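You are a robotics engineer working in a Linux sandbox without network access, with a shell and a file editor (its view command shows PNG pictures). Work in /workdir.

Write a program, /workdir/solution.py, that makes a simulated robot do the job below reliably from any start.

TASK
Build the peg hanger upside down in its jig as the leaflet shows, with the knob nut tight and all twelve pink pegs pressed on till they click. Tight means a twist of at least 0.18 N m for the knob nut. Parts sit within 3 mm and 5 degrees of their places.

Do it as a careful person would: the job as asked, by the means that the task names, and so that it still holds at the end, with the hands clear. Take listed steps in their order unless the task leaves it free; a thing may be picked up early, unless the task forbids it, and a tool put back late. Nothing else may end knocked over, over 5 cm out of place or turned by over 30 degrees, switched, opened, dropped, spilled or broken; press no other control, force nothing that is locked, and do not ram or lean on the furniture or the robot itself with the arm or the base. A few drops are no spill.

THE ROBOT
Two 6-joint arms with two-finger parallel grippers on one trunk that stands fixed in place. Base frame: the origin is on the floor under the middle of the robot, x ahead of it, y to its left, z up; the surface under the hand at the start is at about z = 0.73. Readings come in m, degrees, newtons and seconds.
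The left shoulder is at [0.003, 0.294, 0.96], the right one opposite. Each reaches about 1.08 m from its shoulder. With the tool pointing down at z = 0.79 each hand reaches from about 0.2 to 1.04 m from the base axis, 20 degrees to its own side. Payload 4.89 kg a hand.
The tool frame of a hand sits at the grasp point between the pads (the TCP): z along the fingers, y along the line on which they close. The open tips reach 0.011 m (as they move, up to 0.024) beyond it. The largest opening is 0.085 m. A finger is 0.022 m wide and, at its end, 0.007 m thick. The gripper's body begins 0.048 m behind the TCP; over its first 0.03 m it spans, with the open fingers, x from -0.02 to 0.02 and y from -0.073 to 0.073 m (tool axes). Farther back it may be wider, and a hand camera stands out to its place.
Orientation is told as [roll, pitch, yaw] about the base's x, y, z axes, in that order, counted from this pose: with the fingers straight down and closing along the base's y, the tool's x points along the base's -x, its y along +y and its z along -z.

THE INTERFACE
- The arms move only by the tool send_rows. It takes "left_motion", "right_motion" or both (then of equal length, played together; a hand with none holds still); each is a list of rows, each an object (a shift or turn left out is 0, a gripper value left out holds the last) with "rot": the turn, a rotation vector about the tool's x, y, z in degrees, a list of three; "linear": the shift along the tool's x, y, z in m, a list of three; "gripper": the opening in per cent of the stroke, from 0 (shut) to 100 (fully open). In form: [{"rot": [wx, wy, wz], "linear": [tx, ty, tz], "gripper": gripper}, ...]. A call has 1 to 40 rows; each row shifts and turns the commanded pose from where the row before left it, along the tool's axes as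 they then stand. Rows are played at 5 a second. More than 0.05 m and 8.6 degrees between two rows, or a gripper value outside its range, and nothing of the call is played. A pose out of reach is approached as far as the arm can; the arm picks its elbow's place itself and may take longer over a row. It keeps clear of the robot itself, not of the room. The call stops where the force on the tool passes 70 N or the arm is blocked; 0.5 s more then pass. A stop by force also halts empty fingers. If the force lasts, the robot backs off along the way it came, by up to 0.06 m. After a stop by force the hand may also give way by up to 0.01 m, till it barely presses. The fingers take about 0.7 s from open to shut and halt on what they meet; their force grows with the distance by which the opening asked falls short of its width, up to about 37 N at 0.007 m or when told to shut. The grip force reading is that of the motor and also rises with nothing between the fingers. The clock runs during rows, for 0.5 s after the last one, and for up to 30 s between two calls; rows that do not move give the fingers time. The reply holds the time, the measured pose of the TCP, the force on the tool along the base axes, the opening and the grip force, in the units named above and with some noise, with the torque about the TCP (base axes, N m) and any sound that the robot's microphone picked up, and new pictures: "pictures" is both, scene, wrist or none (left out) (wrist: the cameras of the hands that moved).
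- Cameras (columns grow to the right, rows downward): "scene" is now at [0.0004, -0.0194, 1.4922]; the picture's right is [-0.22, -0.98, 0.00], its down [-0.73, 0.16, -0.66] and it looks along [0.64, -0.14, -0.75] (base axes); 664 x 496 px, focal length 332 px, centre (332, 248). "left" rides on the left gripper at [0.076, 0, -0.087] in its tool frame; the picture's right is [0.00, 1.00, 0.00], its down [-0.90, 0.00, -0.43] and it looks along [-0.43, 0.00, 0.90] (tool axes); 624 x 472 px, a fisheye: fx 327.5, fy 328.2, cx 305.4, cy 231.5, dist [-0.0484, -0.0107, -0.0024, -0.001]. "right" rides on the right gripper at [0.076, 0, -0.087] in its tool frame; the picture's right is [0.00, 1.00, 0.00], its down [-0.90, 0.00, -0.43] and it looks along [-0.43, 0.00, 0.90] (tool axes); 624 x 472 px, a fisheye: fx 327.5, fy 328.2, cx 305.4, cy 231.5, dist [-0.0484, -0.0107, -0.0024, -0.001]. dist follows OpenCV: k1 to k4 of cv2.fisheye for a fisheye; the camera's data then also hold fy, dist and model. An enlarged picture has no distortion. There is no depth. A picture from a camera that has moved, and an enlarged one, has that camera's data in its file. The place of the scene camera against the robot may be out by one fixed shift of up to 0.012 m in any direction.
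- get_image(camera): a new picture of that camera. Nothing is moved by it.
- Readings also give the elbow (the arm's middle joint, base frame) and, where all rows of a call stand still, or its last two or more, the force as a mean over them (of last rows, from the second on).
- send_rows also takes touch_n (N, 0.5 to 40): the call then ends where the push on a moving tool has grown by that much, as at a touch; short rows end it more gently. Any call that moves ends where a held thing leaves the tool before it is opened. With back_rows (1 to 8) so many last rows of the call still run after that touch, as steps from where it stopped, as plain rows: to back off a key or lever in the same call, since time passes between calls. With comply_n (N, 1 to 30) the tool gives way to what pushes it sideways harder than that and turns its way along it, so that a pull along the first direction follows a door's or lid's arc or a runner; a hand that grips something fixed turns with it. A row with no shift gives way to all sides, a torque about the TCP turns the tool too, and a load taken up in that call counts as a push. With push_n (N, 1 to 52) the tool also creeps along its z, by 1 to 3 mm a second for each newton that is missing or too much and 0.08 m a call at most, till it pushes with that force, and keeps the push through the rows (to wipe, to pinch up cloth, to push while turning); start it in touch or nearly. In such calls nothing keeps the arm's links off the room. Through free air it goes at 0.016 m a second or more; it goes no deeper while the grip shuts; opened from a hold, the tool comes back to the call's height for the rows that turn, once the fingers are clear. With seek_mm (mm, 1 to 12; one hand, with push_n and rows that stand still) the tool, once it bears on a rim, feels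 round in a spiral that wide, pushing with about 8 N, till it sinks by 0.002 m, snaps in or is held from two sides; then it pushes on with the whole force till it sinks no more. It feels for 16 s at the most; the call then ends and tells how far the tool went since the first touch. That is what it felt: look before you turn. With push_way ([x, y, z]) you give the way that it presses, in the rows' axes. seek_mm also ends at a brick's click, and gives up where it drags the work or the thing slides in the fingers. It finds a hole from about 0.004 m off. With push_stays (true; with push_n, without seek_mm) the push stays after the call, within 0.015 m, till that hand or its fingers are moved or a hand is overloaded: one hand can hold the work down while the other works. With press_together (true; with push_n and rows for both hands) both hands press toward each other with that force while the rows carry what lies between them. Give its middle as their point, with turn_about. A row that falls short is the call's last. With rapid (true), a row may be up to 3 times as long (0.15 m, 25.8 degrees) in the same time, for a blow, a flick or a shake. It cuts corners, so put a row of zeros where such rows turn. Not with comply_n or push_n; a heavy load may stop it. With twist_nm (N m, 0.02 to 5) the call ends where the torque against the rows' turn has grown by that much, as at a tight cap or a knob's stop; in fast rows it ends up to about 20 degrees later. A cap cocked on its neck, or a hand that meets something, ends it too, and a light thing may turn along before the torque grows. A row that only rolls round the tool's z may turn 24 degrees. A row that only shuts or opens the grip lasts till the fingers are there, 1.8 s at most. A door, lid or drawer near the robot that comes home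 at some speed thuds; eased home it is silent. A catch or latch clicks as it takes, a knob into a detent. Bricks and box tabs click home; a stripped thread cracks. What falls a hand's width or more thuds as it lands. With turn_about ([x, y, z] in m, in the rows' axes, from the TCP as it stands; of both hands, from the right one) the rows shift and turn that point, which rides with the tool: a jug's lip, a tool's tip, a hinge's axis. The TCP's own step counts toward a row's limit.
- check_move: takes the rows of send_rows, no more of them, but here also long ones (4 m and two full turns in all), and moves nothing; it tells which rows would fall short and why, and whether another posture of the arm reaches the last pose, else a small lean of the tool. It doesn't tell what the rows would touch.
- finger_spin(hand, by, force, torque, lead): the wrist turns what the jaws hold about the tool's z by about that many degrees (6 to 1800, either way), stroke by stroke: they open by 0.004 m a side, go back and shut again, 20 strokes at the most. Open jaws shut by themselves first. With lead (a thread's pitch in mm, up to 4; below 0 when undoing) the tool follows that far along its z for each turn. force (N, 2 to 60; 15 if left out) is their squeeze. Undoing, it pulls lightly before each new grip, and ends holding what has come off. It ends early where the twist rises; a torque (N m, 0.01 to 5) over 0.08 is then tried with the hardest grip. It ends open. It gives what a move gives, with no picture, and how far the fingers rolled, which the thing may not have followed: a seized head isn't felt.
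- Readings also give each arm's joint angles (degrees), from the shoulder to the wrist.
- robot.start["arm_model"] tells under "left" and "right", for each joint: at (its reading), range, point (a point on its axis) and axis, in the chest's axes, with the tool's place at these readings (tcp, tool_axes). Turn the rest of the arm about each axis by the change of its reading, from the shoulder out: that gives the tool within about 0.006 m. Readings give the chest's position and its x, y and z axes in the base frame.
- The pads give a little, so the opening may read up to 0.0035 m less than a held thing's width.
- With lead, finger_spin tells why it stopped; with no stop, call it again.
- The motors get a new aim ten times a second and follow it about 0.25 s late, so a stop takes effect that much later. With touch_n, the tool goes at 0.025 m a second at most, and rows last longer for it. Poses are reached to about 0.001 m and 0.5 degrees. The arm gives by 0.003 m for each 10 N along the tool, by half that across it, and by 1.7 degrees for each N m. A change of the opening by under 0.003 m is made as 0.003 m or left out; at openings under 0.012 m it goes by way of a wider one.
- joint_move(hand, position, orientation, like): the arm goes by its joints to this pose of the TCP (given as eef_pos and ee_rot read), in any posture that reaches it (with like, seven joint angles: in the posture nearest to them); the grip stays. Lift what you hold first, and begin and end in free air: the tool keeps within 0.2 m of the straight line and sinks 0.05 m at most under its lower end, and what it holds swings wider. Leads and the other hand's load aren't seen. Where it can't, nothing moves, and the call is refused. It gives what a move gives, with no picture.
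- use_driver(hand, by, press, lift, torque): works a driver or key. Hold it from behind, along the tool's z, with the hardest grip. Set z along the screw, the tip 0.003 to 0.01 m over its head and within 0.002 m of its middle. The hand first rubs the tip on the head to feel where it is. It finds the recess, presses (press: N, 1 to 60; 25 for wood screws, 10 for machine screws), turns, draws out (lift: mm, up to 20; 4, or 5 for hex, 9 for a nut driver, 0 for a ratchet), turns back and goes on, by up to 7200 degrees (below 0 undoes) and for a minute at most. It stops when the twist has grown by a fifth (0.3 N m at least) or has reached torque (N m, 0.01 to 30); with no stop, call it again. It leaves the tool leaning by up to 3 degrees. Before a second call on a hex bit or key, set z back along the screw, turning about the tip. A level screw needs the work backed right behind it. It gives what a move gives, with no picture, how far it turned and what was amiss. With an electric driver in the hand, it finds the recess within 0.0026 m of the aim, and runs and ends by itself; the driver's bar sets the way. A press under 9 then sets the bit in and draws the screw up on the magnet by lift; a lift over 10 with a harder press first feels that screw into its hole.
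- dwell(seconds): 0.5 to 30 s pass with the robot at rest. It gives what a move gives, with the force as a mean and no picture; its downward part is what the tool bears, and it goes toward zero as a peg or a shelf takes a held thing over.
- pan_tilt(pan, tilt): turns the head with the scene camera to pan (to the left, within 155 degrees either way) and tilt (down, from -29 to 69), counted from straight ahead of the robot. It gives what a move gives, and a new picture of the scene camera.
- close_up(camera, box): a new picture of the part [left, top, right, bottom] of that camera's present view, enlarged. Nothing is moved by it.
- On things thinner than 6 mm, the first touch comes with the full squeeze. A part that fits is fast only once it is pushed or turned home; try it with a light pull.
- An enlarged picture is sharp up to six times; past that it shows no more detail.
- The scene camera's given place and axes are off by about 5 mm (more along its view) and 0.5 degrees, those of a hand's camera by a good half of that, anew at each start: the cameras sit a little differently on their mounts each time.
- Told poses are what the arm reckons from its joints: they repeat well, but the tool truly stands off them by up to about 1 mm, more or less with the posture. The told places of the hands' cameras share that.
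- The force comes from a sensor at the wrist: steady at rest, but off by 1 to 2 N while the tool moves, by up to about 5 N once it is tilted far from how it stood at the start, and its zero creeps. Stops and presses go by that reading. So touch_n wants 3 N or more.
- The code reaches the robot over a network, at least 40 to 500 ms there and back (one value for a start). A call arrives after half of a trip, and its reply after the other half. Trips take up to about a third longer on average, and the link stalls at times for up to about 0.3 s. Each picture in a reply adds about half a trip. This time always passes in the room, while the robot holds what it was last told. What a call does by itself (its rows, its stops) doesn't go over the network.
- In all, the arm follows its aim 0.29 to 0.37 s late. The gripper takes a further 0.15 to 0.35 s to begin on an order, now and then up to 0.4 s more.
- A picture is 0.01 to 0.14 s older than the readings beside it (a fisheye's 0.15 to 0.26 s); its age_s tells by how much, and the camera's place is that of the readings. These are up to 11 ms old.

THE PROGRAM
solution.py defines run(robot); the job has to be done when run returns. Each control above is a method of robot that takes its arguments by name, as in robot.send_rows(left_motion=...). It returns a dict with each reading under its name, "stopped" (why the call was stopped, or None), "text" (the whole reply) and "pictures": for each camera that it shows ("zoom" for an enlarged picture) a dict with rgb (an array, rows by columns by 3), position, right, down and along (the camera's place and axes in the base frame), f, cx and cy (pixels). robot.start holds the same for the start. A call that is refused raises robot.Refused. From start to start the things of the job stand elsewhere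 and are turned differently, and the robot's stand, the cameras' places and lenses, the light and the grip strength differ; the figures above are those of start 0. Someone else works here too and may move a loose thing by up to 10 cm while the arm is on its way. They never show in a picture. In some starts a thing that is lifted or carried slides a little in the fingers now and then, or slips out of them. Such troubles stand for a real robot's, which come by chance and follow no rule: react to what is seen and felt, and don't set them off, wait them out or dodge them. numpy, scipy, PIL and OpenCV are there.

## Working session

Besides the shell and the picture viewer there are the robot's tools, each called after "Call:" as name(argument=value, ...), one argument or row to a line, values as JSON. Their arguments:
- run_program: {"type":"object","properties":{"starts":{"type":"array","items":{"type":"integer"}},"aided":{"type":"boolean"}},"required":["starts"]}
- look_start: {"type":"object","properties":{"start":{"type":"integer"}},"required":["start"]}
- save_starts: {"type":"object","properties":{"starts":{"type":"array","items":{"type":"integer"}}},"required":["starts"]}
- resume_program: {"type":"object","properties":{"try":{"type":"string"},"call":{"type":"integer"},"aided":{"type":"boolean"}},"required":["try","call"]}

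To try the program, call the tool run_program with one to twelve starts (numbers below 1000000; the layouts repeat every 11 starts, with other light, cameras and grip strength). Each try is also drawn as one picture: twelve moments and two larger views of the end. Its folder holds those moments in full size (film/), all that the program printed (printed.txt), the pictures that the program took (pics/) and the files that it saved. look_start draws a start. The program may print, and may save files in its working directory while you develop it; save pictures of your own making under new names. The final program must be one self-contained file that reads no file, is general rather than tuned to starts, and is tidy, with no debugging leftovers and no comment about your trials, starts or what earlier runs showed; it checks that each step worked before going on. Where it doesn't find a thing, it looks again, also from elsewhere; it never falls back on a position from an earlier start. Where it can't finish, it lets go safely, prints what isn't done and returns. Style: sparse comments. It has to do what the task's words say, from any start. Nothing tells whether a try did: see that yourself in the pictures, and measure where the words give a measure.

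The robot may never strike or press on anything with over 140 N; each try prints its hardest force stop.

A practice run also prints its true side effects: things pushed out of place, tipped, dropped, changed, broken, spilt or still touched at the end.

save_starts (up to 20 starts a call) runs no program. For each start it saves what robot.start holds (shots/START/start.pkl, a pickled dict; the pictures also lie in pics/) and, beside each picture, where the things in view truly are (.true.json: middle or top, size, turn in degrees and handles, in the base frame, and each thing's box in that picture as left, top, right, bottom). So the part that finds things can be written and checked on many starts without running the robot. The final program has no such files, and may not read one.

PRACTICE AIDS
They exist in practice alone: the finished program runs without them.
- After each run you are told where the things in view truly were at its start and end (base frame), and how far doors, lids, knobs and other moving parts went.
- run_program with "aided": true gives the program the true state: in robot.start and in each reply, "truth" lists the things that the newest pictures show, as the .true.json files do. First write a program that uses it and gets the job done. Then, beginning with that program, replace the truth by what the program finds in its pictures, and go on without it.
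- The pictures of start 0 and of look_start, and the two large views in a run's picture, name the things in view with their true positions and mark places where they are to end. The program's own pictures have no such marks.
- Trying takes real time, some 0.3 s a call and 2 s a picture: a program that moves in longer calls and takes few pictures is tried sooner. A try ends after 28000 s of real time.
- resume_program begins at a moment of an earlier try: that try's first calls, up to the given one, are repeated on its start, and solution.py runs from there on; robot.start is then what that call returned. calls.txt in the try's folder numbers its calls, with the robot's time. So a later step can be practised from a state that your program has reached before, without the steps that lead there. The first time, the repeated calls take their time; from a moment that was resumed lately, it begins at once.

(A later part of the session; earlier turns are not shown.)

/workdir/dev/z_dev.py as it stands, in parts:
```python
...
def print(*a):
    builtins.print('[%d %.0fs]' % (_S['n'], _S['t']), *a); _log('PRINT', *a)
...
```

View /workdir/runs/014_start0/film.png

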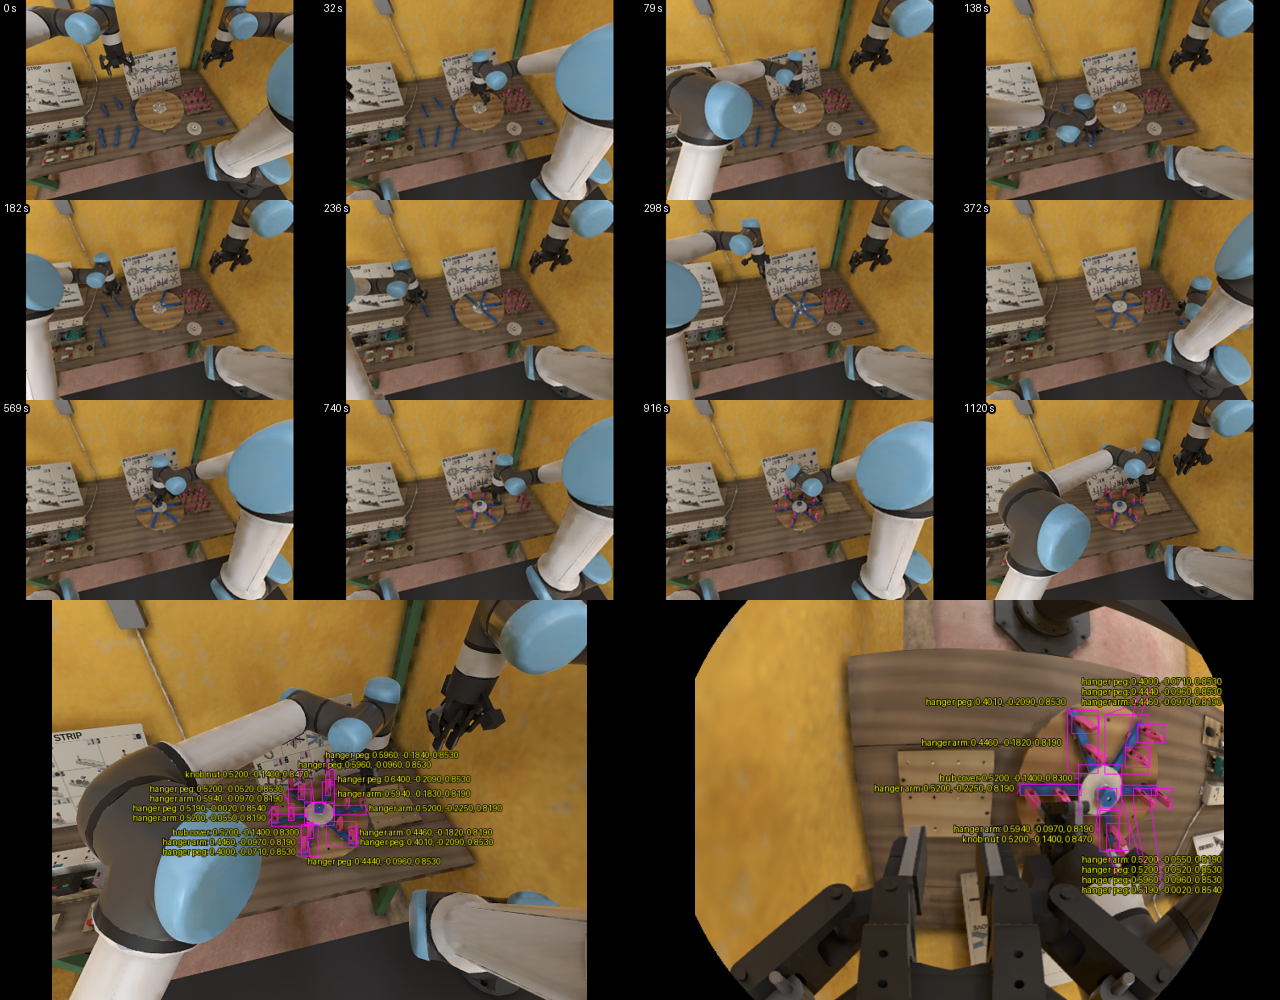

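```bash
cd /workdir/runs/014_start0 && sed -n 151,290p log.txt | grep -v "travel =>\|aim_camera\|close_up" | cut -c1-215
```

```text
    sight_hub => [ 518.8 -144.5  812.5][-0.1 -0.  29.5] (0.1s)
    solve_mount([ 76.   0. -87.][-25.5   0.   90. ], [ 525.  -138.2  809.6][ 0.   0.  29.6], [5]) => [[ 79.1  -1.1 -85.1][-25.   -0.2  89.7], [ 519.5 -140.   809.6][ 0.   0.  29.9], 0.0001022] (0.0s)
  calibrate => [ 519.5 -140.   809.6][ 0.   0.  29.9] (0.9s)
  survey([539.4 130.2 728.7])
      travel(left, [613.6  27.6 961.6][-169.8  -10.6   87.3])
        #36 l 10  t 99.6 [0.6139, 0.0278, 0.962] [-10.2, 10.4, -92.6] F [-0.08, -0.3, 0.05] T [0.09, -0.04, -0.03] w 0.0851 0.1   
    #37 get_image {'camera': 'left'}
      travel(left, [547.9 150.8 973.5][180.   0.  90.])
        #38 l 8  t 102.3 [0.5479, 0.1504, 0.9739] [-0.1, -0.2, -89.8] F [0.14, 0.47, -0.19] T [-0.01, 0.0, -0.01] w 0.0851 0.1   
    #39 get_image {'camera': 'left'}
      travel(left, [462.6  38.5 964. ][169.6  -8.8  92.6])
        #40 l 8  t 105.1 [0.4626, 0.0381, 0.9647] [10.4, 8.8, -87.3] F [0.61, -0.65, 0.08] T [0.08, 0.13, 0.05] w 0.0851 0.1   
    #41 get_image {'camera': 'left'}
    find_lying([v37, v39, v41], arm)
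      best_fit(arm, [8], [v37, v39, v41]) => [0.9304, [639.1 225.3 741.6][179.5  -0.2  19. ]] (2.0s)
      best_fit(arm, [[636.2 224.5 728.7][   0.     0.  -160.5], [636.2 224.5 728.7][ 0.   0.  19.5]], [v37, v39, v41]) => [0.907, [639.2 225.3 729.4][-0.  -0.1 19. ]] (0.5s)
      best_fit(arm, [8], [v37, v39, v41]) => [0.8969, [433.8 233.1 742. ][179.9  -0.4  15. ]] (1.9s)
      best_fit(arm, [[436.9 234.2 728.7][   0.     0.  -164.9], [436.9 234.2 728.7][ 0.   0.  15.1]], [v37, v39, v41]) => [0.8786, [434.  233.2 729.7][-0.  -0.1 15.1]] (0.5s)
      best_fit(arm, [8], [v37, v39, v41]) => [0.9344, [684.4 134.  741.4][175.1   0.2  22.9]] (1.9s)
      best_fit(arm, [[682.7 132.8 728.7][   0.    0. -157.], [682.7 132.8 728.7][ 0.  0. 23.]], [v37, v39, v41]) => [0.9111, [684.6 133.6 729.3][-0.3  0.1 23. ]] (0.5s)
      best_fit(arm, [8], [v37, v39, v41]) => [0.9119, [421.3 142.  741.6][176.5  -0.   -8.4]] (1.9s)
      best_fit(arm, [[427.1 140.9 728.7][  0.    0.  171.7], [427.1 140.9 728.7][ 0.   0.  -8.3]], [v37, v39, v41]) => [0.898, [421.2 141.7 729.3][-0.2  0.1 -8.4]] (0.5s)
      best_fit(arm, [8], [v37, v39, v41]) => [0.883, [392.3  42.2 737.6][164.7   0.9 -20.9]] (2.0s)
      best_fit(arm, [[398.1  40.4 728.7][  0.    0.  159.8], [398.1  40.4 728.7][  0.    0.  -20.2]], [v37, v39, v41]) => [0.8738, [392.6  41.9 728.2][ -0.1   0.  -20.5]] (0.5s)
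      best_fit(arm, [8], [v37, v39, v41]) => [0.914, [571.6  33.  740.5][174.7   1.    7.4]] (1.9s)
      best_fit(arm, [[573.   33.1 728.7][   0.     0.  -172.3], [573.   33.1 728.7][0.  0.  7.7]], [v37, v39, v41]) => [0.897, [571.4  32.6 728.9][-0.2  0.2  7.8]] (0.5s)
      best_fit(arm, [8], [v37, v39, v41]) => [0.9343, [684.5 134.  741.4][175.1   0.2  22.9]] (1.8s)
      best_fit(arm, [[677.4 131.  728.7][   0.     0.  -156.9], [677.4 131.  728.7][ 0.   0.  23.1]], [v37, v39, v41]) => [0.9109, [684.6 133.6 729.3][-0.3  0.1 23. ]] (0.5s)
      best_fit(arm, [8], [v37, v39, v41]) => [0.9139, [571.6  33.  740.5][174.8   1.    7.4]] (1.9s)
      best_fit(arm, [[566.3  32.1 728.7][   0.     0.  -172.2], [566.3  32.1 728.7][0.  0.  7.8]], [v37, v39, v41]) => [0.8973, [571.4  32.6 728.9][-0.2  0.2  7.8]] (0.5s)
     loose <peg [ 639.3 -480.1  739.4][  0.2   0.2 -90.1]>
     loose <peg [ 569.9 -388.3  738. ][-0.1  0.  91. ]>
     loose <peg [ 639.3 -434.4  739.3][-0.   0.1 91.9]>
     loose <peg [ 569.8 -434.2  737.9][-0.2 -0.1 90.7]>
     loose <peg [ 639.5 -342.1  738.7][ -0.1   0.2 -84.9]>
     loose <peg [ 569.2 -480.   739.2][-0.2 -0.3 84.1]>
     loose <peg [ 639.3 -388.6  739. ][ 0.1 -0.1 92.9]>
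     loose <peg [ 499.1 -479.9  738.8][ 0.4 -0.3 87.5]>
     loose <peg [ 499.7 -388.3  738. ][ 0.1 -0.1 88.4]>
     loose <peg [ 570.  -342.4  738.6][-0.2  0.  92.7]>
     loose <peg [ 500.4 -342.2  738.4][-0.1 -0.3 89.3]>
     loose <peg [ 499.5 -434.4  738.3][ 0.1 -0.1 90.9]>
     loose <cover [ 371.3 -329.6  730.2][  -0.6   -0.3 -147.1]>
     loose <knob nut [ 373.8 -516.9  728.6][  0.2   0.1 120.9]>
     loose <arm [684.6 133.6 729.3][-0.3  0.1 23. ]>
     loose <arm [639.2 225.3 729.4][-0.  -0.1 19. ]>
     loose <arm [421.2 141.7 729.3][-0.2  0.1 -8.4]>
     loose <arm [571.4  32.6 728.9][-0.2  0.2  7.8]>
     loose <arm [434.  233.2 729.7][-0.  -0.1 15.1]>
     loose <arm [392.6  41.9 728.2][ -0.1   0.  -20.5]>
  take_stock()
   loose <peg [ 639.3 -480.1  739.4][  0.2   0.2 -90.1]>
   loose <peg [ 569.9 -388.3  738. ][-0.1  0.  91. ]>
   loose <peg [ 639.3 -434.4  739.3][-0.   0.1 91.9]>
   loose <peg [ 569.8 -434.2  737.9][-0.2 -0.1 90.7]>
   loose <peg [ 639.5 -342.1  738.7][ -0.1   0.2 -84.9]>
   loose <peg [ 569.2 -480.   739.2][-0.2 -0.3 84.1]>
   loose <peg [ 639.3 -388.6  739. ][ 0.1 -0.1 92.9]>
   loose <peg [ 499.1 -479.9  738.8][ 0.4 -0.3 87.5]>
   loose <peg [ 499.7 -388.3  738. ][ 0.1 -0.1 88.4]>
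   loose <peg [ 570.  -342.4  738.6][-0.2  0.  92.7]>
   loose <peg [ 500.4 -342.2  738.4][-0.1 -0.3 89.3]>
   loose <peg [ 499.5 -434.4  738.3][ 0.1 -0.1 90.9]>
   loose <cover [ 371.3 -329.6  730.2][  -0.6   -0.3 -147.1]>
   loose <knob nut [ 373.8 -516.9  728.6][  0.2   0.1 120.9]>
   loose <arm [684.6 133.6 729.3][-0.3  0.1 23. ]>
   loose <arm [639.2 225.3 729.4][-0.  -0.1 19. ]>
   loose <arm [421.2 141.7 729.3][-0.2  0.1 -8.4]>
   loose <arm [571.4  32.6 728.9][-0.2  0.2  7.8]>
   loose <arm [434.  233.2 729.7][-0.  -0.1 15.1]>
   loose <arm [392.6  41.9 728.2][ -0.1   0.  -20.5]>
fill([6])
  fit_part([6])
    approach([6])
      plan([6], [6]) => Grasp(left <arm [392.6  41.9 728.2][ -0.1   0.  -20.5]> tool [392.6  41.9 753.9][ -0.1   0.  -20.5] lean 0 open 0.034 aside [ 0.  0. 22.] -> seat [ 519.4 -224.8  808.7][  0.   0. -90.]) (0.5s
      travel(left, [392.6  41.9 815.9][-179.9    0.   159.5], 0.034)
        #42 l 17  t 130.4 [0.393, 0.0417, 0.8163] [-0.2, 0.1, -20.5] F [0.41, -0.03, -0.35] T [-0.06, 0.02, 0.01] w 0.0343 0.1   
      glance(left, <arm [392.6  41.9 728.2][ -0.1   0.  -20.5]>)
        best_fit(arm, [[392.6  41.9 728.2][ -0.1   0.  -20.5], [392.6  41.9 728.2][  0.1  -0.  159.5]], [v43]) => [0.9429, [393.9  41.9 728.5][ -0.1   0.2 -20.8]] (0.1s)
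      glance => 0.9429 (0.2s)
      plan([<arm [393.9  41.9 728.5][ -0.1   0.2 -20.8]>], [6]) => Grasp(left <arm [393.9  41.9 728.5][ -0.1   0.2 -20.8]> tool [393.9  41.9 754. ][ -0.1   0.  -20.8] lean 0 open 0.034 aside [ 0.  0. 22.] -> seat [ 
    approach => Grasp(left <arm [393.9  41.9 728.5][ -0.1   0.2 -20.8]> tool [393.9  41.9 754. ][ -0.1   0.  -20.8] lean 0 open 0.034 aside [ 0.  0. 22.] -> seat [ 593.  -182.3  808.7][  0.   0. -30.]) (0.9s)
    take(Grasp(left <arm [393.9  41.9 728.5][ -0.1   0.2 -20.8]> tool [393.9  41.9 754. ][ -0.1   0.  -20.8] lean 0 open 0.034 aside [ 0.  0. 22.] -> seat [ 593.  -182.3  808.7][  0.   0. -30.]))
      #44 l 1  t 132.1 [0.3943, 0.041, 0.8063] [-0.1, 0.1, -20.5] F [-0.1, 0.3, 0.2] T [-0.04, -0.04, 0.02] w 0.0343 0.1   
      #45 l 7 {'touch_n': 6} t 135.2 [0.3944, 0.0413, 0.7548] [-0.1, 0.0, -20.5] F [0.3, 0.1, 0.3] T [0.0, 0.02, 0.0] w 0.0343 0.0   
      #46 l 1  t 136.8 [0.3944, 0.0414, 0.7548] [-0.1, 0.0, -21.0] F [0.14, 0.15, 0.43] T [-0.02, -0.01, 0.0] w 0.0158 36.3   
      #47 l 3  t 138.3 [0.3945, 0.0413, 0.7761] [-0.2, 0.0, -21.0] F [0.2, 0.7, -0.9] T [-0.1, 0.02, -0.02] w 0.0158 37.3   
    insert(left, <arm [ 593.  -182.3  808.7][  0.   0. -30.]>, [ 593.  -182.3  808.7][  0.   0. -30.])
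      line_up(left, <arm [ 593.  -182.3  808.7][  0.   0. -30.]>, [ 593.  -182.3  808.7][  0.   0. -30.])
        travel(left, [ 593.3 -182.5  861.1][180.    0.2 150. ])
          #48 l 14  t 142.0 [0.5935, -0.1825, 0.8616] [0.3, -0.5, -29.9] F [0.22, 0.28, 0.0] T [-0.08, -0.02, 0.0] w 0.0158 37.1   
        inspect_load(left, v49)
          best_fit(arm, [[ 593.2 -182.1  835.3][  0.3  -0.3 -29.9], [ 593.2 -182.1  832.8][  0.3  -0.3 -29.9], [ 593.2 -182.1  829.3][  0.3  -0.3 -29.9]], [v49]) => [0.88, [ 593.9 -182.1  835. ][  0.3  -0.2 -30.1]] 
           load <arm [-0.2  0.3 25.7][ 180.    -0.3 -179.8]> world [ 593.9 -182.1  835. ][  0.3  -0.2 -30.1]
      line_up => [ 592.6 -182.5  834.4][180.    0.3 150.2] (0.2s)
      #50 l 2  t 143.6 [0.5935, -0.1824, 0.8541] [0.3, -0.5, -29.9] F [-0.1, 0.5, 0.3] T [-0.06, -0.03, 0.0] w 0.0158 36.6   
      #51 l 12 {'touch_n': 5} t 147.3 [0.593, -0.1825, 0.8349] [0.2, -0.1, -29.9] F [0.0, 0.5, 0.1] T [-0.06, -0.01, 0.0] w 0.0158 36.9 STOP ["stopped in row 12 (left hand): the force on the tool changed by as much 
    release(left)
      #52 l 1  t 149.2 [0.593, -0.1825, 0.8349] [0.3, -0.1, -29.9] F [0.13, 0.66, 0.11] T [-0.1, 0.01, 0.0] w 0.0281 0.1   
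      #53 l 5  t 151.0 [0.5932, -0.1822, 0.8847] [0.3, -0.1, -29.9] F [-0.05, 0.32, -0.56] T [-0.02, 0.0, -0.01] w 0.0281 0.0   
    release => arm (0.0s)
    verify(left, <arm [ 593.  -182.3  808.7][  0.   0. -30.]>)
      seated(<arm [ 593.  -182.3  808.7][  0.   0. -30.]>, [v54])
        best_fit(arm, [[ 593.  -182.3  808.7][  0.   0. -30.]], [v54]) => [0.9397, [ 592.9 -181.5  809.2][  0.    0.6 -30.1]] (0.1s)
      seated => True (0.1s)
         off [-0.3  0.7 -0. ][-0.   0.  -0.1]
    verify => True (0.2s)
  fit_part([5])
    approach([5])
      plan([5], [5]) => Grasp(left <arm [421.2 141.7 729.3][-0.2  0.1 -8.4]> tool [421.2 141.7 754.9][-0.2  0.  -8.4] lean 0 open 0.034 aside [ 0.  0. 22.] -> seat [ 519.4 -224.8  808.7][  0.   0. -90.]) (0.4s)
      travel(left, [421.2 141.7 816.9][-179.8    0.   171.6], 0.034)
        #55 l 15  t 156.1 [0.4206, 0.1404, 0.8161] [-0.3, -0.1, -8.3] F [0.13, 0.14, -0.48] T [-0.02, -0.05, -0.01] w 0.034 0.0   
      glance(left, <arm [421.2 141.7 729.3][-0.2  0.1 -8.4]>)
        best_fit(arm, [[421.2 141.7 729.3][-0.2  0.1 -8.4], [421.2 141.7 729.3][  0.2  -0.1 171.6]], [v56]) => [0.9467, [422.5 141.1 728.6][-0.1  0.3 -8.6]] (0.1s)
      glance => 0.9467 (0.2s)
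      plan([<arm [422.5 141.1 728.6][-0.1  0.3 -8.6]>], [5]) => Grasp(left <arm [422.5 141.1 728.6][-0.1  0.3 -8.6]> tool [422.6 141.1 754.1][-0.1  0.  -8.6] lean 0 open 0.034 aside [ 0.  0. 22.] -> seat [ 519.4 -22
    approach => Grasp(left <arm [422.5 141.1 728.6][-0.1  0.3 -8.6]> tool [422.6 141.1 754.1][-0.1  0.  -8.6] lean 0 open 0.034 aside [ 0.  0. 22.] -> seat [ 519.4 -224.8  808.7][  0.   0. -90.]) (0.8s)
    take(Grasp(left <arm [422.5 141.1 728.6][-0.1  0.3 -8.6]> tool [422.6 141.1 754.1][-0.1  0.  -8.6] lean 0 open 0.034 aside [ 0.  0. 22.] -> seat [ 519.4 -224.8  808.7][  0.   0. -90.]))
      #57 l 1  t 157.7 [0.4217, 0.1409, 0.806] [-0.3, -0.1, -8.2] F [0.2, 0.3, 0.2] T [-0.04, 0.01, 0.0] w 0.034 0.1   
      #58 l 7 {'touch_n': 6} t 160.8 [0.4222, 0.1405, 0.7544] [-0.3, -0.1, -8.7] F [0.2, 0.3, 0.3] T [-0.05, 0.0, 0.01] w 0.034 0.1   
      #59 l 1  t 162.2 [0.4222, 0.1405, 0.7546] [-0.3, -0.1, -8.7] F [0.05, 0.41, 0.44] T [-0.03, -0.03, 0.01] w 0.0158 36.3   
      #60 l 3  t 163.7 [0.4223, 0.1405, 0.7765] [-0.3, -0.1, -8.7] F [0.1, 0.4, -1.0] T [-0.06, 0.0, -0.01] w 0.0158 36.9   
    insert(left, <arm [ 519.4 -224.8  808.7][  0.   0. -90.]>, [ 519.4 -224.8  808.7][  0.   0. -90.])
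      line_up(left, <arm [ 519.4 -224.8  808.7][  0.   0. -90.]>, [ 519.4 -224.8  808.7][  0.   0. -90.])
```

```bash
cd /workdir && cat > dev/lg.py <<'EOF'
import sys,re,glob
# lg.py run from_call to_call [width]
d=glob.glob('/workdir/runs/%03d_*'%int(sys.argv[1]))[0];a,b=int(sys.argv[2]),int(sys.argv[3]);w=int(sys.argv[4]) if len(sys.argv)>4 else 200
n=0
for l in open(d+'/log.txt'):
    s=l.strip();m=re.match(r'#(\d+)',s)
    if m:n=int(m[1])
    if not a<=n<=b: continue
    if re.match(r'travel|aim_camera|approach|take\(|line_up\(|insert\(|inspect_load\(|release|verify\(|seated\(|glance|sight_hub|#\d+ (close_up|get_image)|snap_on\(',s): continue
    s=re.sub(r'^(best_fit\([\w ]+), .*(\[v[^\]]*\]|\[\d\])\) =>',r'\1 \2)',s)
    s=re.sub(r'^plan\(.*\) => Grasp','plan',s)
    s=s.replace('the force on the tool changed by as much as was asked; the commanded pose is now the measured one','touch').replace('the commanded pose is now the measured one','')
    s=re.sub(r'; what .*?"\]','"]',s);s=re.sub(r' T \[[^\]]*\]','',s) if 'spin' not in s else s
    s=re.sub(r'\(\d+\.\ds\)$','',s) if s.endswith(('(0.0s)','(0.1s)','(0.2s)')) else s
    s=re.sub(r' +',' ',s).replace('[ ','[').replace(' ]',']').replace(', ',' ')
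    print(s[:w])
EOF
python3 dev/lg.py 14 112 175 230
```

```text
#112 l 5 t 280.8 [0.6289 0.0393 0.8177] [-0.4 9.9 7.9] F [0.22 0.31 -0.46] w 0.034 0.1
best_fit(arm [v113]) [0.9415 [572.1 31.9 728.6][-0.3 -0. 7.8]] 
plan(left <arm [572.1 31.9 728.6][-0.3 -0. 7.8]> tool [629.1 39.8 755.5][-0.3 10. 7.7] lean 10 open 0.034 aside [0. 0. 22.] -> seat [519.4 -54.8 808.7][0. 0. 90.]) (0.3s)
#114 l 1 t 282.6 [0.6289 0.0392 0.8083] [-0.3 9.9 7.4] F [0.1 0.2 0.2] w 0.034 0.1
#115 l 7 {'touch_n': 6} t 285.8 [0.6292 0.0398 0.7562] [-0.4 9.9 7.4] F [-0.1 0.5 0.1] w 0.034 0.1
#116 l 1 t 287.4 [0.6291 0.0398 0.7562] [-0.3 9.9 7.4] F [-0.14 0.5 0.23] w 0.0158 37.3
#117 l 3 t 288.9 [0.6291 0.0396 0.7777] [-0.4 9.9 7.4] F [0.0 0.4 -0.4] w 0.0 29.4 STOP ['stopped in row 3 (left hand): the held thing left the tool; ']
! take Setback('the arm slipped out of the fingers')
! fit_part Setback('the arm slipped out of the fingers')
PRINT Trying again: the arm slipped out of the fingers.
recover(arm)
survey([629. 39.8 728.7])
#118 l 26 t 295.0 [0.6455 -0.0844 0.9622] [-10.2 10.0 -122.6] F [0.54 -0.32 -0.2] w 0.0 29.5
#120 l 10 t 298.1 [0.6792 0.0446 0.9757] [-1.7 -0.6 -90.4] F [0.4 0.24 -0.13] w 0.0 29.8
#122 l 8 t 300.9 [0.548 -0.0149 0.9719] [8.7 3.2 -88.4] F [0.64 0.02 -0.03] w 0.0 30.1
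find_lying([v119 v121 v123] arm)
best_fit(arm [v119 v121 v123]) [0.8969 [571.3 31.6 741.9][-179.2 -0.9 5.8]] (2.0s)
best_fit(arm [v119 v121 v123]) [0.8895 [571.9 31.8 729.5][-0. -0.1 5.9]] (0.5s)
best_fit(arm [v119 v121 v123]) [0.8965 [571.3 31.6 741.9][-179.2 -0.9 5.8]] (2.0s)
best_fit(arm [v119 v121 v123]) [0.8894 [571.9 31.8 729.5][-0. -0.1 5.9]] (0.5s)
best_fit(arm [v119 v121 v123]) [0.8971 [571.3 31.6 741.9][-179.1 -0.9 5.8]] (2.0s)
best_fit(arm [v119 v121 v123]) [0.8895 [571.9 31.8 729.5][-0. -0.1 5.9]] (0.5s)
loose <peg [639.3 -480.1 739.4][0.2 0.2 -90.1]>
loose <peg [569.9 -388.3 738.][-0.1 0. 91.]>
loose <peg [639.3 -434.4 739.3][-0. 0.1 91.9]>
loose <peg [569.8 -434.2 737.9][-0.2 -0.1 90.7]>
loose <peg [639.5 -342.1 738.7][-0.1 0.2 -84.9]>
loose <peg [569.2 -480. 739.2][-0.2 -0.3 84.1]>
loose <peg [639.3 -388.6 739.][0.1 -0.1 92.9]>
loose <peg [499.1 -479.9 738.8][0.4 -0.3 87.5]>
loose <peg [499.7 -388.3 738.][0.1 -0.1 88.4]>
loose <peg [570. -342.4 738.6][-0.2 0. 92.7]>
loose <peg [500.4 -342.2 738.4][-0.1 -0.3 89.3]>
loose <peg [499.5 -434.4 738.3][0.1 -0.1 90.9]>
loose <cover [371.3 -329.6 730.2][-0.6 -0.3 -147.1]>
loose <knob nut [373.8 -516.9 728.6][0.2 0.1 120.9]>
loose <arm [571.9 31.8 729.5][-0. -0.1 5.9]>
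fit_part([<arm [519.4 -54.8 808.7][0. 0. 90.]>])
plan(left <arm [571.9 31.8 729.5][-0. -0.1 5.9]> tool [629.1 37.7 756.2][-0. 10. 5.9] lean 10 open 0.034 aside [0. 0. 22.] -> seat [519.4 -54.8 808.7][0. 0. 90.]) (0.4s)
#124 l 21 t 314.6 [0.6294 0.0377 0.8197] [0.2 10.0 5.6] F [0.55 0.09 -0.34] w 0.034 0.0
best_fit(arm [v125]) [0.9461 [572.5 30.9 728.9][-0. -0.1 5.7]] 
plan(left <arm [572.5 30.9 728.9][-0. -0.1 5.7]> tool [629.8 36.6 755.7][-0. 10. 5.7] lean 10 open 0.034 aside [0. 0. 22.] -> seat [519.4 -54.8 808.7][0. 0. 90.]) (0.3s)
#126 l 1 t 316.4 [0.6304 0.0365 0.8091] [0.2 10.0 5.6] F [0.2 0.4 0.0] w 0.034 0.0
#127 l 8 {'touch_n': 6} t 319.5 [0.6305 0.0365 0.757] [0.1 9.9 5.6] F [0.4 0.3 -0.1] w 0.034 0.0
#128 l 1 t 321.1 [0.6305 0.0365 0.757] [0.1 9.9 5.6] F [0.29 0.41 0.07] w 0.0158 36.7
#129 l 3 t 322.6 [0.63 0.0369 0.7787] [0.1 9.9 5.6] F [0.2 0.4 -0.9] w 0.0158 36.8
#130 l 18 t 327.1 [0.5197 0.0031 0.8639] [-0.1 10.2 90.2] F [0.6 1.36 -0.37] w 0.0158 37.3
best_fit(arm [v131]) [0.9446 [519.4 -54.6 835.3][-0. 0.7 90.3]] 
load <arm [52.1 0.5 37.5][-180. 9.5 179.9]> world [519.4 -54.6 835.3][-0. 0.7 90.3]
line_up => [519.9 2.7 837.1][-179.9 -9.5 -90.1] 
#132 l 2 t 328.7 [0.5207 0.003 0.8564] [-0.2 9.6 90.2] F [-0.2 1.2 0.1] w 0.0158 36.9
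#133 l 12 {'touch_n': 5} t 331.8 [0.5203 0.0017 0.8394] [-0.3 10.2 90.1] F [-0.2 1.6 0.6] w 0.0158 36.8 STOP ["stopped in row 12 (left hand): the force on the tool changed by as much as was asked; the commanded pose now lies on th
#134 l 1 t 333.3 [0.5206 0.0023 0.84] [0.1 9.6 90.2] F [0.03 1.08 0.16] w 0.0281 0.0
#135 l 5 t 335.1 [0.5202 0.0026 0.8898] [0.1 9.6 90.2] F [-0.08 1.3 -0.54] w 0.0281 0.1
best_fit(arm [v136]) [0.9375 [518.8 -53.8 808.5][0.2 0.2 89.9]] 
seated => True 
off [1. 0.5 -0.][0. 0. -0.1]
verify => True 
fill([<cover [519.4 -139.8 820.7][0. 0. 30.]>])
fit_part([<cover [519.4 -139.8 820.7][0. 0. 30.]>])
plan(right <cover [371.3 -329.6 730.2][-0.6 -0.3 -147.1]> tool [371.4 -329.6 758.9][0. 0. -27.1] lean 0 open 0.049 aside [0. 0. 22.] -> seat [519.4 -139.8 820.7][0. 0. -90.]) 
park(left)
#137 l 22 t 341.1 [0.4202 0.3987 1.1302] [0.2 -0.4 -0.3] F [0.22 0.43 -0.34] w 0.0281 0.0
#138 r 15 t 345.5 [0.3719 -0.33 0.8205] [-0.2 -0.2 -27.1] F [0.59 -0.58 -0.6] w 0.0492 0.1
best_fit(cover [v139]) [0.953 [370.6 -329.5 729.4][0. -0. -146.7]] 
plan(right <cover [370.6 -329.5 729.4][0. -0. -146.7]> tool [370.6 -329.5 758.6][-0. 0. -11.7] lean 0 open 0.049 aside [0. 0. 22.] -> seat [519.4 -139.8 820.7][0. 0. -150.]) 
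#140 r 2 t 347.3 [0.3714 -0.33 0.8105] [-0.2 -0.2 -11.6] F [0.0 -0.6 -0.2] w 0.0492 0.1
#141 r 7 {'touch_n': 6} t 350.4 [0.3708 -0.3299 0.7586] [-0.2 -0.1 -11.6] F [0.3 -0.8 0.1] w 0.0492 0.0
#142 r 1 t 351.9 [0.3707 -0.3299 0.7587] [-0.2 -0.1 -11.6] F [0.07 -0.81 0.26] w 0.0304 36.8
#143 r 3 t 353.3 [0.3701 -0.3298 0.7807] [-0.2 -0.1 -11.6] F [-0.1 -0.6 -1.0] w 0.0304 36.9
#144 r 13 t 356.9 [0.5204 -0.14 0.8944] [-0.2 0.0 -15.1] F [-0.17 -0.57 -0.64] w 0.0304 36.6
best_fit(cover [v145]) [0.8246 [519.9 -140. 864.8][0.1 -0. -150.1]] 
load <cover [0.5 0. 29.6][180. -0.1 -45.]> world [519.9 -140. 864.8][0.1 -0. -150.1]
line_up => [519.9 -139.9 850.2][-179.9 -0. 165.] (0.3s)
#146 r 2 t 358.5 [0.5199 -0.1399 0.8875] [-0.2 0.1 -15.2] F [-0.1 -0.9 -0.4] w 0.0304 36.6
#147 r 21 {'touch_n': 5} t 363.5 [0.5202 -0.14 0.8504] [-0.4 -0.2 -15.2] F [-0.2 -0.9 -0.4] w 0.0297 36.8 STOP ["stopped in row 21 (right hand): the force on the tool changed by as much as was asked; the commanded pose now lies on
#148 r 1 t 364.9 [0.5202 -0.14 0.8505] [-0.3 -0.2 -15.2] F [-0.09 -0.77 -0.24] w 0.0416 0.0
#149 r 5 t 366.8 [0.5204 -0.1401 0.9009] [-0.3 0.1 -15.2] F [-0.29 -0.78 -0.69] w 0.0416 0.1
best_fit(cover [v150]) [0.8762 [519.7 -140.1 820.7][-0.3 -0.2 29.7]] 
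seated => True 
off [0.2 -0.4 0.1][-0. -0. -0.4]
verify => True 
fill([<knob nut [519.4 -139.8 845.2][0. 0. 30.]>])
fit_part([<knob nut [519.4 -139.8 845.2][0. 0. 30.]>])
plan(right <knob nut [373.8 -516.9 728.6][0.2 0.1 120.9]> tool [373. -513.8 754.4][-0.1 -10. -74.1] lean 10 open 0.051500000000000004 aside [0. 0. 22.] -> seat [519.4 -139.8 845.2][0. 0. 180.]) 
#151 r 17 t 372.1 [0.3745 -0.5147 0.815] [0.1 -9.8 -73.6] F [0.54 -1.37 -0.11] w 0.0515 0.1
best_fit(knob nut [v152]) [0.8855 [373.7 -517. 729.3][0.1 0. 121.7]] 
plan(right <knob nut [373.7 -517. 729.3][0.1 0. 121.7]> tool [372.8 -513.9 755.][-0.1 -10. -73.3] lean 10 open 0.051500000000000004 aside [0. 0. 22.] -> seat [519.4 -139.8 845.2][0. 0. 180.]) 
#153 r 1 t 373.8 [0.3735 -0.5143 0.8069] [0.1 -9.8 -73.6] F [0.2 -0.9 0.1] w 0.0515 0.1
#154 r 7 {'touch_n': 6} t 376.9 [0.3733 -0.5145 0.754] [0.0 -9.8 -73.1] F [0.0 -0.9 -0.4] w 0.0515 0.1
#155 r 1 t 379.0 [0.3733 -0.5141 0.7542] [0.1 -9.8 -73.1] F [-0.02 -1.04 -0.05] w 0.0323 36.6
#156 r 3 t 380.5 [0.3733 -0.5141 0.7767] [0.1 -9.8 -73.1] F [0.2 -1.3 -0.9] w 0.0323 36.2
#157 r 17 t 384.8 [0.5171 -0.1382 0.8897] [0.0 -9.8 -14.8] F [-0.1 -0.58 -0.23] w 0.0323 37.1
best_fit(knob nut [v158]) [0.8163 [520. -138.9 864.][-0.3 -1.2 -179.9]] 
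load <knob nut [1.4 0. 25.9][177.1 10.7 -15.2]> world [520. -138.9 864.][-0.3 -1.2 -179.9]
line_up => [515.9 -138.9 870.8][-180. 11. 165.1] 
#159 r 2 t 386.4 [0.5163 -0.1389 0.8823] [0.0 -11.1 -14.8] F [-0.2 -1.0 0.1] w 0.0323 36.8
#160 r 9 {'touch_n': 5} t 389.0 [0.5163 -0.1391 0.8704] [0.0 -11.0 -14.8] F [0.3 -1.3 1.1] w 0.0323 36.6 STOP ["stopped in row 9 (right hand): the force on the tool changed by as much as was asked; the commanded pose now lies on t
#161 r 1 t 390.5 [0.5163 -0.1391 0.8704] [0.0 -11.0 -14.8] F [-0.06 -1.21 0.43] w 0.0446 0.1
#162 r 5 t 392.4 [0.5156 -0.1389 0.921] [0.0 -11.0 -14.8] F [-0.25 -1.07 -0.41] w 0.0446 0.0
best_fit(knob nut [v163]) [0.7314 [519.7 -140.4 845.][-1.3 -0.4 10.4]] 
seated => True 
off [-0.1 -0.2 0.][-0. -0. -20.8]
verify => True 
tighten(<knob nut [519.4 -140.1 845.2][-0. -0. 9.2]>)
#164 r 8 t 395.6 [0.52 -0.1395 0.902] [-0.2 -0.1 -0.1] F [0.18 -0.78 -0.16] w 0.0505 0.0
#165 r 3 t 397.1 [0.5197 -0.1393 0.8721] [-0.2 -0.2 -0.1] F [-0.2 -0.7 -0.1] w 0.0505 0.1
#166 r finger_spin {'hand': 'right' 'by': 1440 'lead': 1.25 'torque': 0.34} t 466.2 [0.5194 -0.1399 0.8692] [-0.7 -0.8 -129.5] F [-0.04 -0.9 -0.08] T [0.15 -0.04 0.0] w 0.0505 0.1 ['fingers rolled: 1030.0' 'strokes: 7'] {'fingers 
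#167 r 16 t 470.3 [0.52 -0.1402 0.8698] [0.0 -0.3 -0.1] F [-0.1 -0.5 -0.3] w 0.0505 0.0
#168 r finger_spin {'hand': 'right' 'by': 1440 'lead': 1.25 'torque': 0.34} t 538.8 [0.5194 -0.1394 0.8681] [-0.5 -0.2 -130.1] F [-0.12 -0.99 -0.24] T [0.11 -0.02 0.02] w 0.0488 0.1 ['fingers rolled: 1030.0' 'strokes: 7'] {'finger
#169 r 16 t 542.9 [0.5192 -0.1394 0.8641] [0.0 0.1 0.2] F [-0.4 -0.9 0.0] w 0.0488 0.1
#170 r finger_spin {'hand': 'right' 'by': 1440 'lead': 1.25 'torque': 0.34} t 569.0 [0.5192 -0.1396 0.8641] [0.2 -0.4 44.5] F [-0.13 -0.47 -0.02] T [0.08 -0.03 0.01] w 0.0495 0.0 STOP ['fingers rolled: 131.0' 'strokes: 4' 'stopped
#171 r 4 t 570.6 [0.5192 -0.1399 0.914] [0.2 -0.4 44.5] F [-0.14 -0.91 -0.28] w 0.0495 0.0
best_fit(knob nut [v172]) [0.8997 [518.8 -140.2 838.4][0.8 0.4 28.1]] 
seated => True 
off [-0.2 -0.1 0.][0. 0. -2.]
verify => True 
fill([6])
fit_part([6])
plan(right <peg [500.4 -342.2 738.4][-0.1 -0.3 89.3]> tool [500.4 -342.4 780.9][0.1 0. -90.7] lean 0 open 0.030000000000000002 aside [0. 0. 22.] -> seat [518.8 -50.8 820.7][-0. -0. -90.1]) (0.3s)
#173 r 22 t 577.0 [0.5005 -0.3427 0.8429] [0.1 0.0 -90.6] F [0.26 -1.39 -0.2] w 0.0304 0.1
best_fit(peg [v174]) [0.9359 [499.2 -342.6 738.3][0.1 -0.3 89.8]] 
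plan(right <peg [499.2 -342.6 738.3][0.1 -0.3 89.8]> tool [499.3 -342.7 780.8][-0.1 0. -90.2] lean 0 open 0.030000000000000002 aside [0. 0. 22.] -> seat [518.8 -50.8 820.7][0. 0. 89.9]) 
#175 r 1 t 578.5 [0.4994 -0.3423 0.833] [-0.3 0.1 -90.1] F [0.2 -1.1 0.5] w 0.0304 0.1
```

```bash
cd /workdir && sed -i "s/    if re.match(r'travel|/    if re.match(r'loose <peg \\\\[[^]]* 7[34][0-9]\\\\.[0-9 ]*\\\\]\\\\[ *-?0|travel|/" dev/lg.py; python3 dev/lg.py 14 176 200 210; echo ....; python3 dev/lg.py 14 200 330 170 | grep "push_n\|^load\|^best_fit\|touch_n': 5" | cut -c1-170
```

```text
#176 r 8 {'touch_n': 6} t 581.6 [0.4994 -0.3424 0.781] [0.1 0.0 -90.1] F [0.0 -1.1 0.3] w 0.0304 0.0
#177 r 1 t 583.1 [0.4994 -0.3423 0.7809] [0.1 0.0 -90.1] F [-0.12 -1.19 0.21] w 0.0119 36.7
#178 r 3 t 584.5 [0.4993 -0.3421 0.8032] [0.1 0.0 -90.1] F [0.0 -0.9 -0.4] w 0.0119 36.5
#179 r 14 t 588.2 [0.5188 -0.0507 0.8849] [-0.1 -0.3 -90.1] F [0.17 -0.79 0.12] w 0.0119 36.6
best_fit(peg [v180]) [0.7401 [518.7 -51.1 842.7][0.2 0.5 89.9]] 
load <peg [-0.2 -0.1 42.2][-179.9 -0.2 0.]> world [518.7 -51.1 842.7][0.2 0.5 89.9]
line_up => [519.1 -51.6 862.9][179.9 -0.2 90.4] 
#181 r 3 t 590.0 [0.5194 -0.0514 0.8766] [0.0 0.2 -89.6] F [0.1 -1.3 0.1] w 0.0119 36.6
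#182 r 9 {'touch_n': 5} t 592.2 [0.5194 -0.0517 0.8669] [-0.1 0.1 -89.6] F [-0.4 -1.2 -0.1] w 0.0119 37.1 STOP ["stopped in row 8 (right hand): the force on the tool changed by as much as was asked; the command
#183 r 12 {'push_n': 28 'push_way': [-0.0 0.0 1.0]} t 595.5 [0.5198 -0.0513 0.8621] [0.1 0.1 -89.6] F [-5.11 -3.83 22.67] w 0.0119 36.8 ['heard: snap'] {'heard': 'snap'}
snap_on => True 
#184 r 1 t 597.3 [0.5198 -0.0513 0.8621] [0.0 0.1 -89.6] F [-0.34 -1.27 0.79] w 0.0238 0.0
#185 r 6 t 599.4 [0.5194 -0.0522 0.9152] [0.1 0.1 -89.6] F [-0.32 -1.17 -0.09] w 0.0238 0.1
best_fit(peg [v186]) [0.9497 [519.7 -51.1 821.2][0.1 0.1 90.6]] 
seated => True 
off [0.4 -0.7 0.][0. -0. 0.2]
verify => True 
fit_part([5])
plan(right <peg [570. -342.4 738.6][-0.2 0. 92.7]> tool [569.9 -342.4 781.1][0.2 0. -87.3] lean 0 open 0.030000000000000002 aside [0. 0. 22.] -> seat [443. -94.8 820.6][-0. 0. 150.4]) (0.3s)
#187 r 14 t 603.7 [0.5701 -0.3422 0.8426] [0.2 0.0 -87.4] F [0.17 -1.07 -0.12] w 0.0297 0.1
best_fit(peg [v188]) [0.9391 [569.2 -342.2 738.6][0. 0. 90.]] 
plan(right <peg [569.2 -342.2 738.6][0. 0. 90.]> tool [569.2 -342.2 781.1][-0. 0. -90.] lean 0 open 0.030000000000000002 aside [0. 0. 22.] -> seat [443. -94.8 820.6][-0. 0. 150.4]) 
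#189 r 1 t 605.2 [0.569 -0.342 0.8325] [0.2 0.0 -89.9] F [-0.3 -0.8 0.1] w 0.0297 0.0
#190 r 7 {'touch_n': 6} t 608.4 [0.5692 -0.3421 0.7816] [0.2 0.0 -89.9] F [0.0 -0.7 0.4] w 0.0297 0.1
#191 r 1 t 610.0 [0.5695 -0.3421 0.7817] [-0.1 0.1 -89.9] F [-0.25 -0.84 0.43] w 0.0119 36.5
#192 r 3 t 611.4 [0.5687 -0.342 0.8033] [-0.1 0.1 -89.9] F [-0.1 -1.1 -0.7] w 0.0119 36.8
#193 r 14 t 615.1 [0.443 -0.0945 0.8859] [0.1 0.1 -29.8] F [-0.3 -1.09 -0.28] w 0.0119 36.2
best_fit(peg [v194]) [0.8811 [442.9 -94.4 843.3][-0.1 -0. 150.2]] 
load <peg [0. -0.1 42.6][180. -0.1 -0.]> world [442.9 -94.4 843.3][-0.1 -0. 150.2]
line_up => [443.1 -95.5 863.2][-180. -0.1 150.9] 
#195 r 3 t 616.9 [0.4433 -0.0951 0.8775] [0.1 0.1 -29.3] F [-0.1 -1.3 0.2] w 0.0119 36.5
#196 r 10 {'touch_n': 5} t 619.2 [0.4437 -0.0953 0.8686] [0.1 0.1 -29.3] F [-0.6 -0.8 1.1] w 0.0119 36.9 STOP ["stopped in row 8 (right hand): the force on the tool changed by as much as was asked; the commande
#197 r 12 {'push_n': 28 'push_way': [-0.0 -0.0 1.0]} t 622.5 [0.443 -0.0949 0.8634] [0.1 0.1 -29.4] F [-4.46 -3.29 23.16] w 0.0119 36.9 ['heard: snap'] {'heard': 'snap'}
snap_on => True 
#198 r 1 t 624.3 [0.443 -0.095 0.8635] [0.2 0.1 -29.4] F [0.04 -1.03 0.84] w 0.0238 0.1
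#199 r 6 t 626.3 [0.4436 -0.0952 0.9168] [0.2 0.1 -29.4] F [-0.08 -0.93 -0.31] w 0.0238 0.1
best_fit(peg [v200]) [0.945 [443.1 -95.1 820.9][0.1 0. 150.8]] 
seated => True 
off [0.1 -0.5 0.][0. -0. -0.2]
verify => True 
fit_part([4])
plan(right <peg [639.5 -342.1 738.7][-0.1 0.2 -84.9]> tool [639.6 -342.2 781.2][-0.1 0. -84.9] lean 0 open 0.030000000000000002 aside [0. 0. 22.] -> seat [595.9 -96.3 820.7][0. 0. 29.8]) (0.3s)
....
best_fit(peg [v200]) [0.945 [443.1 -95.1 820.9][0.1 0. 150.8]] 
best_fit(peg [v202]) [0.9254 [639.1 -342.3 738.5][-0.1 0.1 -90.]] 
best_fit(peg [v208]) [0.8051 [443.6 -184.6 841.3][-0.2 -0.4 -150.]] 
load <peg [-0.6 0.1 43.9][180. 0.2 -180.]> world [443.6 -184.6 841.3][-0.2 -0.4 -150.]
#210 r 9 {'touch_n': 5} t 646.0 [0.4445 -0.1834 0.8694] [0.1 0.1 -149.5] F [-0.4 -0.7 0.8] w 0.0119 37.3 STOP ["stopped in row 8 (right hand): the force on the tool chang
#211 r 12 {'push_n': 28 'push_way': [-0.0 -0.0 1.0]} t 649.3 [0.444 -0.1835 0.8638] [0.2 0.0 -149.4] F [-5.09 -3.02 22.59] w 0.0119 37.1 ['heard: snap'] {'heard': 'snap'}
best_fit(peg [v214]) [0.9384 [443.5 -183.6 821.1][-0.1 -0.4 -149.9]] 
best_fit(peg [v216]) [0.9394 [499.3 -388.5 738.2][0. -0.1 89.7]] 
best_fit(peg [v222]) [0.7849 [597. -97.2 842.5][0.4 0.2 -150.5]] 
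load <peg [0.4 -0. 42.7][-180. 0.4 -0.]> world [597. -97.2 842.5][0.4 0.2 -150.5]
#224 r 10 {'touch_n': 5} t 674.8 [0.5971 -0.0957 0.8682] [-0.1 -0.2 30.4] F [0.5 -0.7 0.8] w 0.0119 36.8 STOP ["stopped in row 8 (right hand): the force on the tool chang
#225 r 12 {'push_n': 28 'push_way': [0.0 0.0 1.0]} t 678.0 [0.5966 -0.0952 0.8623] [-0.1 -0.3 30.4] F [-5.76 -3.36 21.96] w 0.0119 37.0 ['heard: snap'] {'heard': 'snap'}
best_fit(peg [v228]) [0.945 [596.2 -95.6 821.3][-0. 0.1 30.4]] 
best_fit(peg [v230]) [0.9155 [569.2 -388.3 738.1][0.1 0.2 89.9]] 
best_fit(peg [v236]) [0.8662 [596. -183.6 842.7][0.1 0.1 149.9]] 
load <peg [-0.1 -0. 42.4][180. -0.2 0.]> world [596. -183.6 842.7][0.1 0.1 149.9]
#238 r 9 {'touch_n': 5} t 703.3 [0.5963 -0.1833 0.8679] [0.0 0.0 -29.6] F [0.5 -1.0 0.5] w 0.0119 37.0 STOP ["stopped in row 7 (right hand): the force on the tool changed
#239 r 12 {'push_n': 28 'push_way': [0.0 0.0 1.0]} t 706.5 [0.596 -0.1833 0.8624] [0.0 0.0 -29.6] F [-5.61 -2.9 22.45] w 0.0119 36.7 ['heard: snap'] {'heard': 'snap'}
best_fit(peg [v242]) [0.9414 [595.5 -183.2 821.1][-0.1 -0. -29.5]] 
best_fit(peg [v244]) [0.9359 [639.2 -388.2 738.7][0.1 -0. 90.2]] 
best_fit(peg [v250]) [0.6914 [518.7 -228.2 841.5][-0. 1.3 89.9]] 
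best_fit(peg [v250]) [0.8438 [518.5 -226.3 845.3][-0.3 6. 91.]] (0.4s)
load <peg [1.5 -0.3 40.5][179.7 -6.1 -1.]> world [518.5 -226.3 845.3][-0.3 6. 91.]
#252 r 10 {'touch_n': 5} t 730.3 [0.5198 -0.2337 0.8691] [-0.4 6.2 -90.9] F [0.5 -0.4 1.3] w 0.0119 37.0 STOP ["stopped in row 6 (right hand): the force on the tool chang
#253 r 12 {'push_n': 28 'push_way': [-0.11 0.01 0.99]} t 733.5 [0.5201 -0.2339 0.8689] [-0.5 6.5 -90.8] F [-5.58 -1.73 25.08] w 0.0119 37.0
#254 r 12 {'push_n': 48 'push_way': [-0.11 0.01 0.99] 'seek_mm': 3} t 739.7 [0.5188 -0.2304 0.8634] [2.0 4.4 -91.2] F [-2.33 -0.55 12.71] w 0.0119 36.6 STOP ['the right t
best_fit(peg [v257]) [0.8652 [519.8 -227.1 821.5][1. 1.2 -90.4]] 
best_fit(peg [v259]) [0.933 [499.2 -434.2 738.4][0.2 -0.2 90.1]] 
best_fit(peg [v265]) [0.5928 [518.2 -1.4 842.3][0.1 0.6 90.5]] 
best_fit(peg [v265]) [0.8227 [517.9 -0.5 844.5][-0.3 6.6 91.5]] (0.4s)
load <peg [1.3 -0.3 40.][179.7 -6.6 -1.]> world [517.9 -0.5 844.5][-0.3 6.6 91.5]
#267 r 9 {'touch_n': 5} t 764.2 [0.5197 -0.0071 0.8677] [-0.2 6.4 -90.8] F [-0.8 -0.8 -0.7] w 0.0119 36.9 STOP ["stopped in row 6 (right hand): the force on the tool chan
#268 r 12 {'push_n': 28 'push_way': [-0.11 0.0 0.99]} t 767.4 [0.5199 -0.0063 0.863] [-0.1 6.7 -90.8] F [-4.91 -0.96 22.76] w 0.0119 37.1 ['heard: snap'] {'heard': 'snap'
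best_fit(peg [v271]) [0.7757 [519.9 -1.5 820.6][0.4 -1.1 89.7]] 
best_fit(peg [v273]) [0.9264 [569.6 -434.4 738.][0. 0.1 90.1]] 
best_fit(peg [v279]) [0.7655 [399.6 -71.2 841.5][0.5 0.1 151.]] 
load <peg [0.1 -0.1 44.7][-179.9 -0.2 -0.]> world [399.6 -71.2 841.5][0.5 0.1 151.]
#281 r 10 {'touch_n': 5} t 792.6 [0.4002 -0.0708 0.8703] [0.2 0.3 -29.0] F [-0.1 -0.3 0.4] w 0.0119 37.0 STOP ["stopped in row 8 (right hand): the force on the tool chang
#282 r 12 {'push_n': 28 'push_way': [-0.01 -0.0 1.0]} t 795.8 [0.4005 -0.0707 0.8648] [0.1 0.2 -29.1] F [-4.93 -3.83 22.58] w 0.0119 36.7 ['heard: snap'] {'heard': 'snap'
best_fit(peg [v285]) [0.9126 [399.7 -70.8 821.][0.2 0.1 151.3]] 
best_fit(peg [v287]) [0.9155 [639.3 -434.3 739.][0. 0.1 89.8]] 
best_fit(peg [v293]) [0.7384 [639.8 -69.9 841.7][-0.2 1.5 -149.4]] 
load <peg [5.4 -0. 44.5][-179.9 8.5 0.1]> world [639.8 -69.9 841.7][-0.2 1.5 -149.4]
#295 r 10 {'touch_n': 5} t 821.9 [0.6377 -0.0713 0.8693] [0.3 -8.5 30.6] F [-0.4 -0.4 1.8] w 0.0119 37.1 STOP ["stopped in row 9 (right hand): the force on the tool chang
#296 r 12 {'push_n': 28 'push_way': [0.15 -0.01 0.99]} t 825.2 [0.6377 -0.0712 0.8692] [0.2 -8.7 30.6] F [-5.89 -2.62 24.61] w 0.0119 36.9
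#297 r 12 {'push_n': 48 'push_way': [0.15 -0.0 0.99] 'seek_mm': 3} t 831.5 [0.6388 -0.0709 0.8596] [0.1 -11.2 30.7] F [-2.21 -1.06 13.84] w 0.0119 36.7 STOP ['the right t
best_fit(peg [v300]) [0.9302 [639.8 -70.7 820.5][-0.1 0.3 30.7]] 
best_fit(peg [v302]) [0.9471 [499.4 -480.3 738.5][0.1 -0.1 89.7]] 
best_fit(peg [v308]) [0.8559 [640. -208.2 842.8][-0.3 0.3 150.5]] 
load <peg [6.3 -0. 42.1][180. 10.1 -0.1]> world [640. -208.2 842.8][-0.3 0.3 150.5]
#310 r 10 {'touch_n': 5} t 857.1 [0.6391 -0.2075 0.8677] [-0.1 -10.2 -29.6] F [-0.2 -1.1 1.1] w 0.0119 36.7 STOP ["stopped in row 8 (right hand): the force on the tool ch
#311 r 12 {'push_n': 28 'push_way': [0.18 0.0 0.98]} t 860.4 [0.639 -0.2074 0.8623] [0.1 -10.3 -29.6] F [-5.2 -2.22 22.73] w 0.0119 36.8 ['heard: snap'] {'heard': 'snap'}
best_fit(peg [v314]) [0.9383 [639.5 -208.1 820.9][-0.1 -0.2 -29.5]] 
best_fit(peg [v316]) [0.9483 [569.5 -480. 738.7][0. -0.2 87.8]] 
best_fit(peg [v322]) [0.8676 [399.7 -209.5 843.2][-0. 0.1 30.2]] 
load <peg [11.8 0. 41.3][-180. 20.1 0.1]> world [399.7 -209.5 843.2][-0. 0.1 30.2]
#324 r 10 {'touch_n': 5} t 885.2 [0.4036 -0.2081 0.8688] [0.0 -20.1 -149.6] F [0.4 -0.7 -1.0] w 0.0119 37.0 STOP ["stopped in row 8 (right hand): the force on the tool ch
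#325 r 12 {'push_n': 28 'push_way': [0.34 0.0 0.94]} t 888.4 [0.4033 -0.2076 0.8633] [0.1 -20.5 -149.7] F [-5.5 -3.1 22.79] w 0.0119 36.8 ['heard: snap'] {'heard': 'snap'
best_fit(peg [v328]) [0.9533 [399.9 -209.9 818.9][-0. 0.2 -149.7]] 
best_fit(peg [v330]) [0.9452 [639.3 -480.1 738.9][-0. 0. -89.9]] 
```

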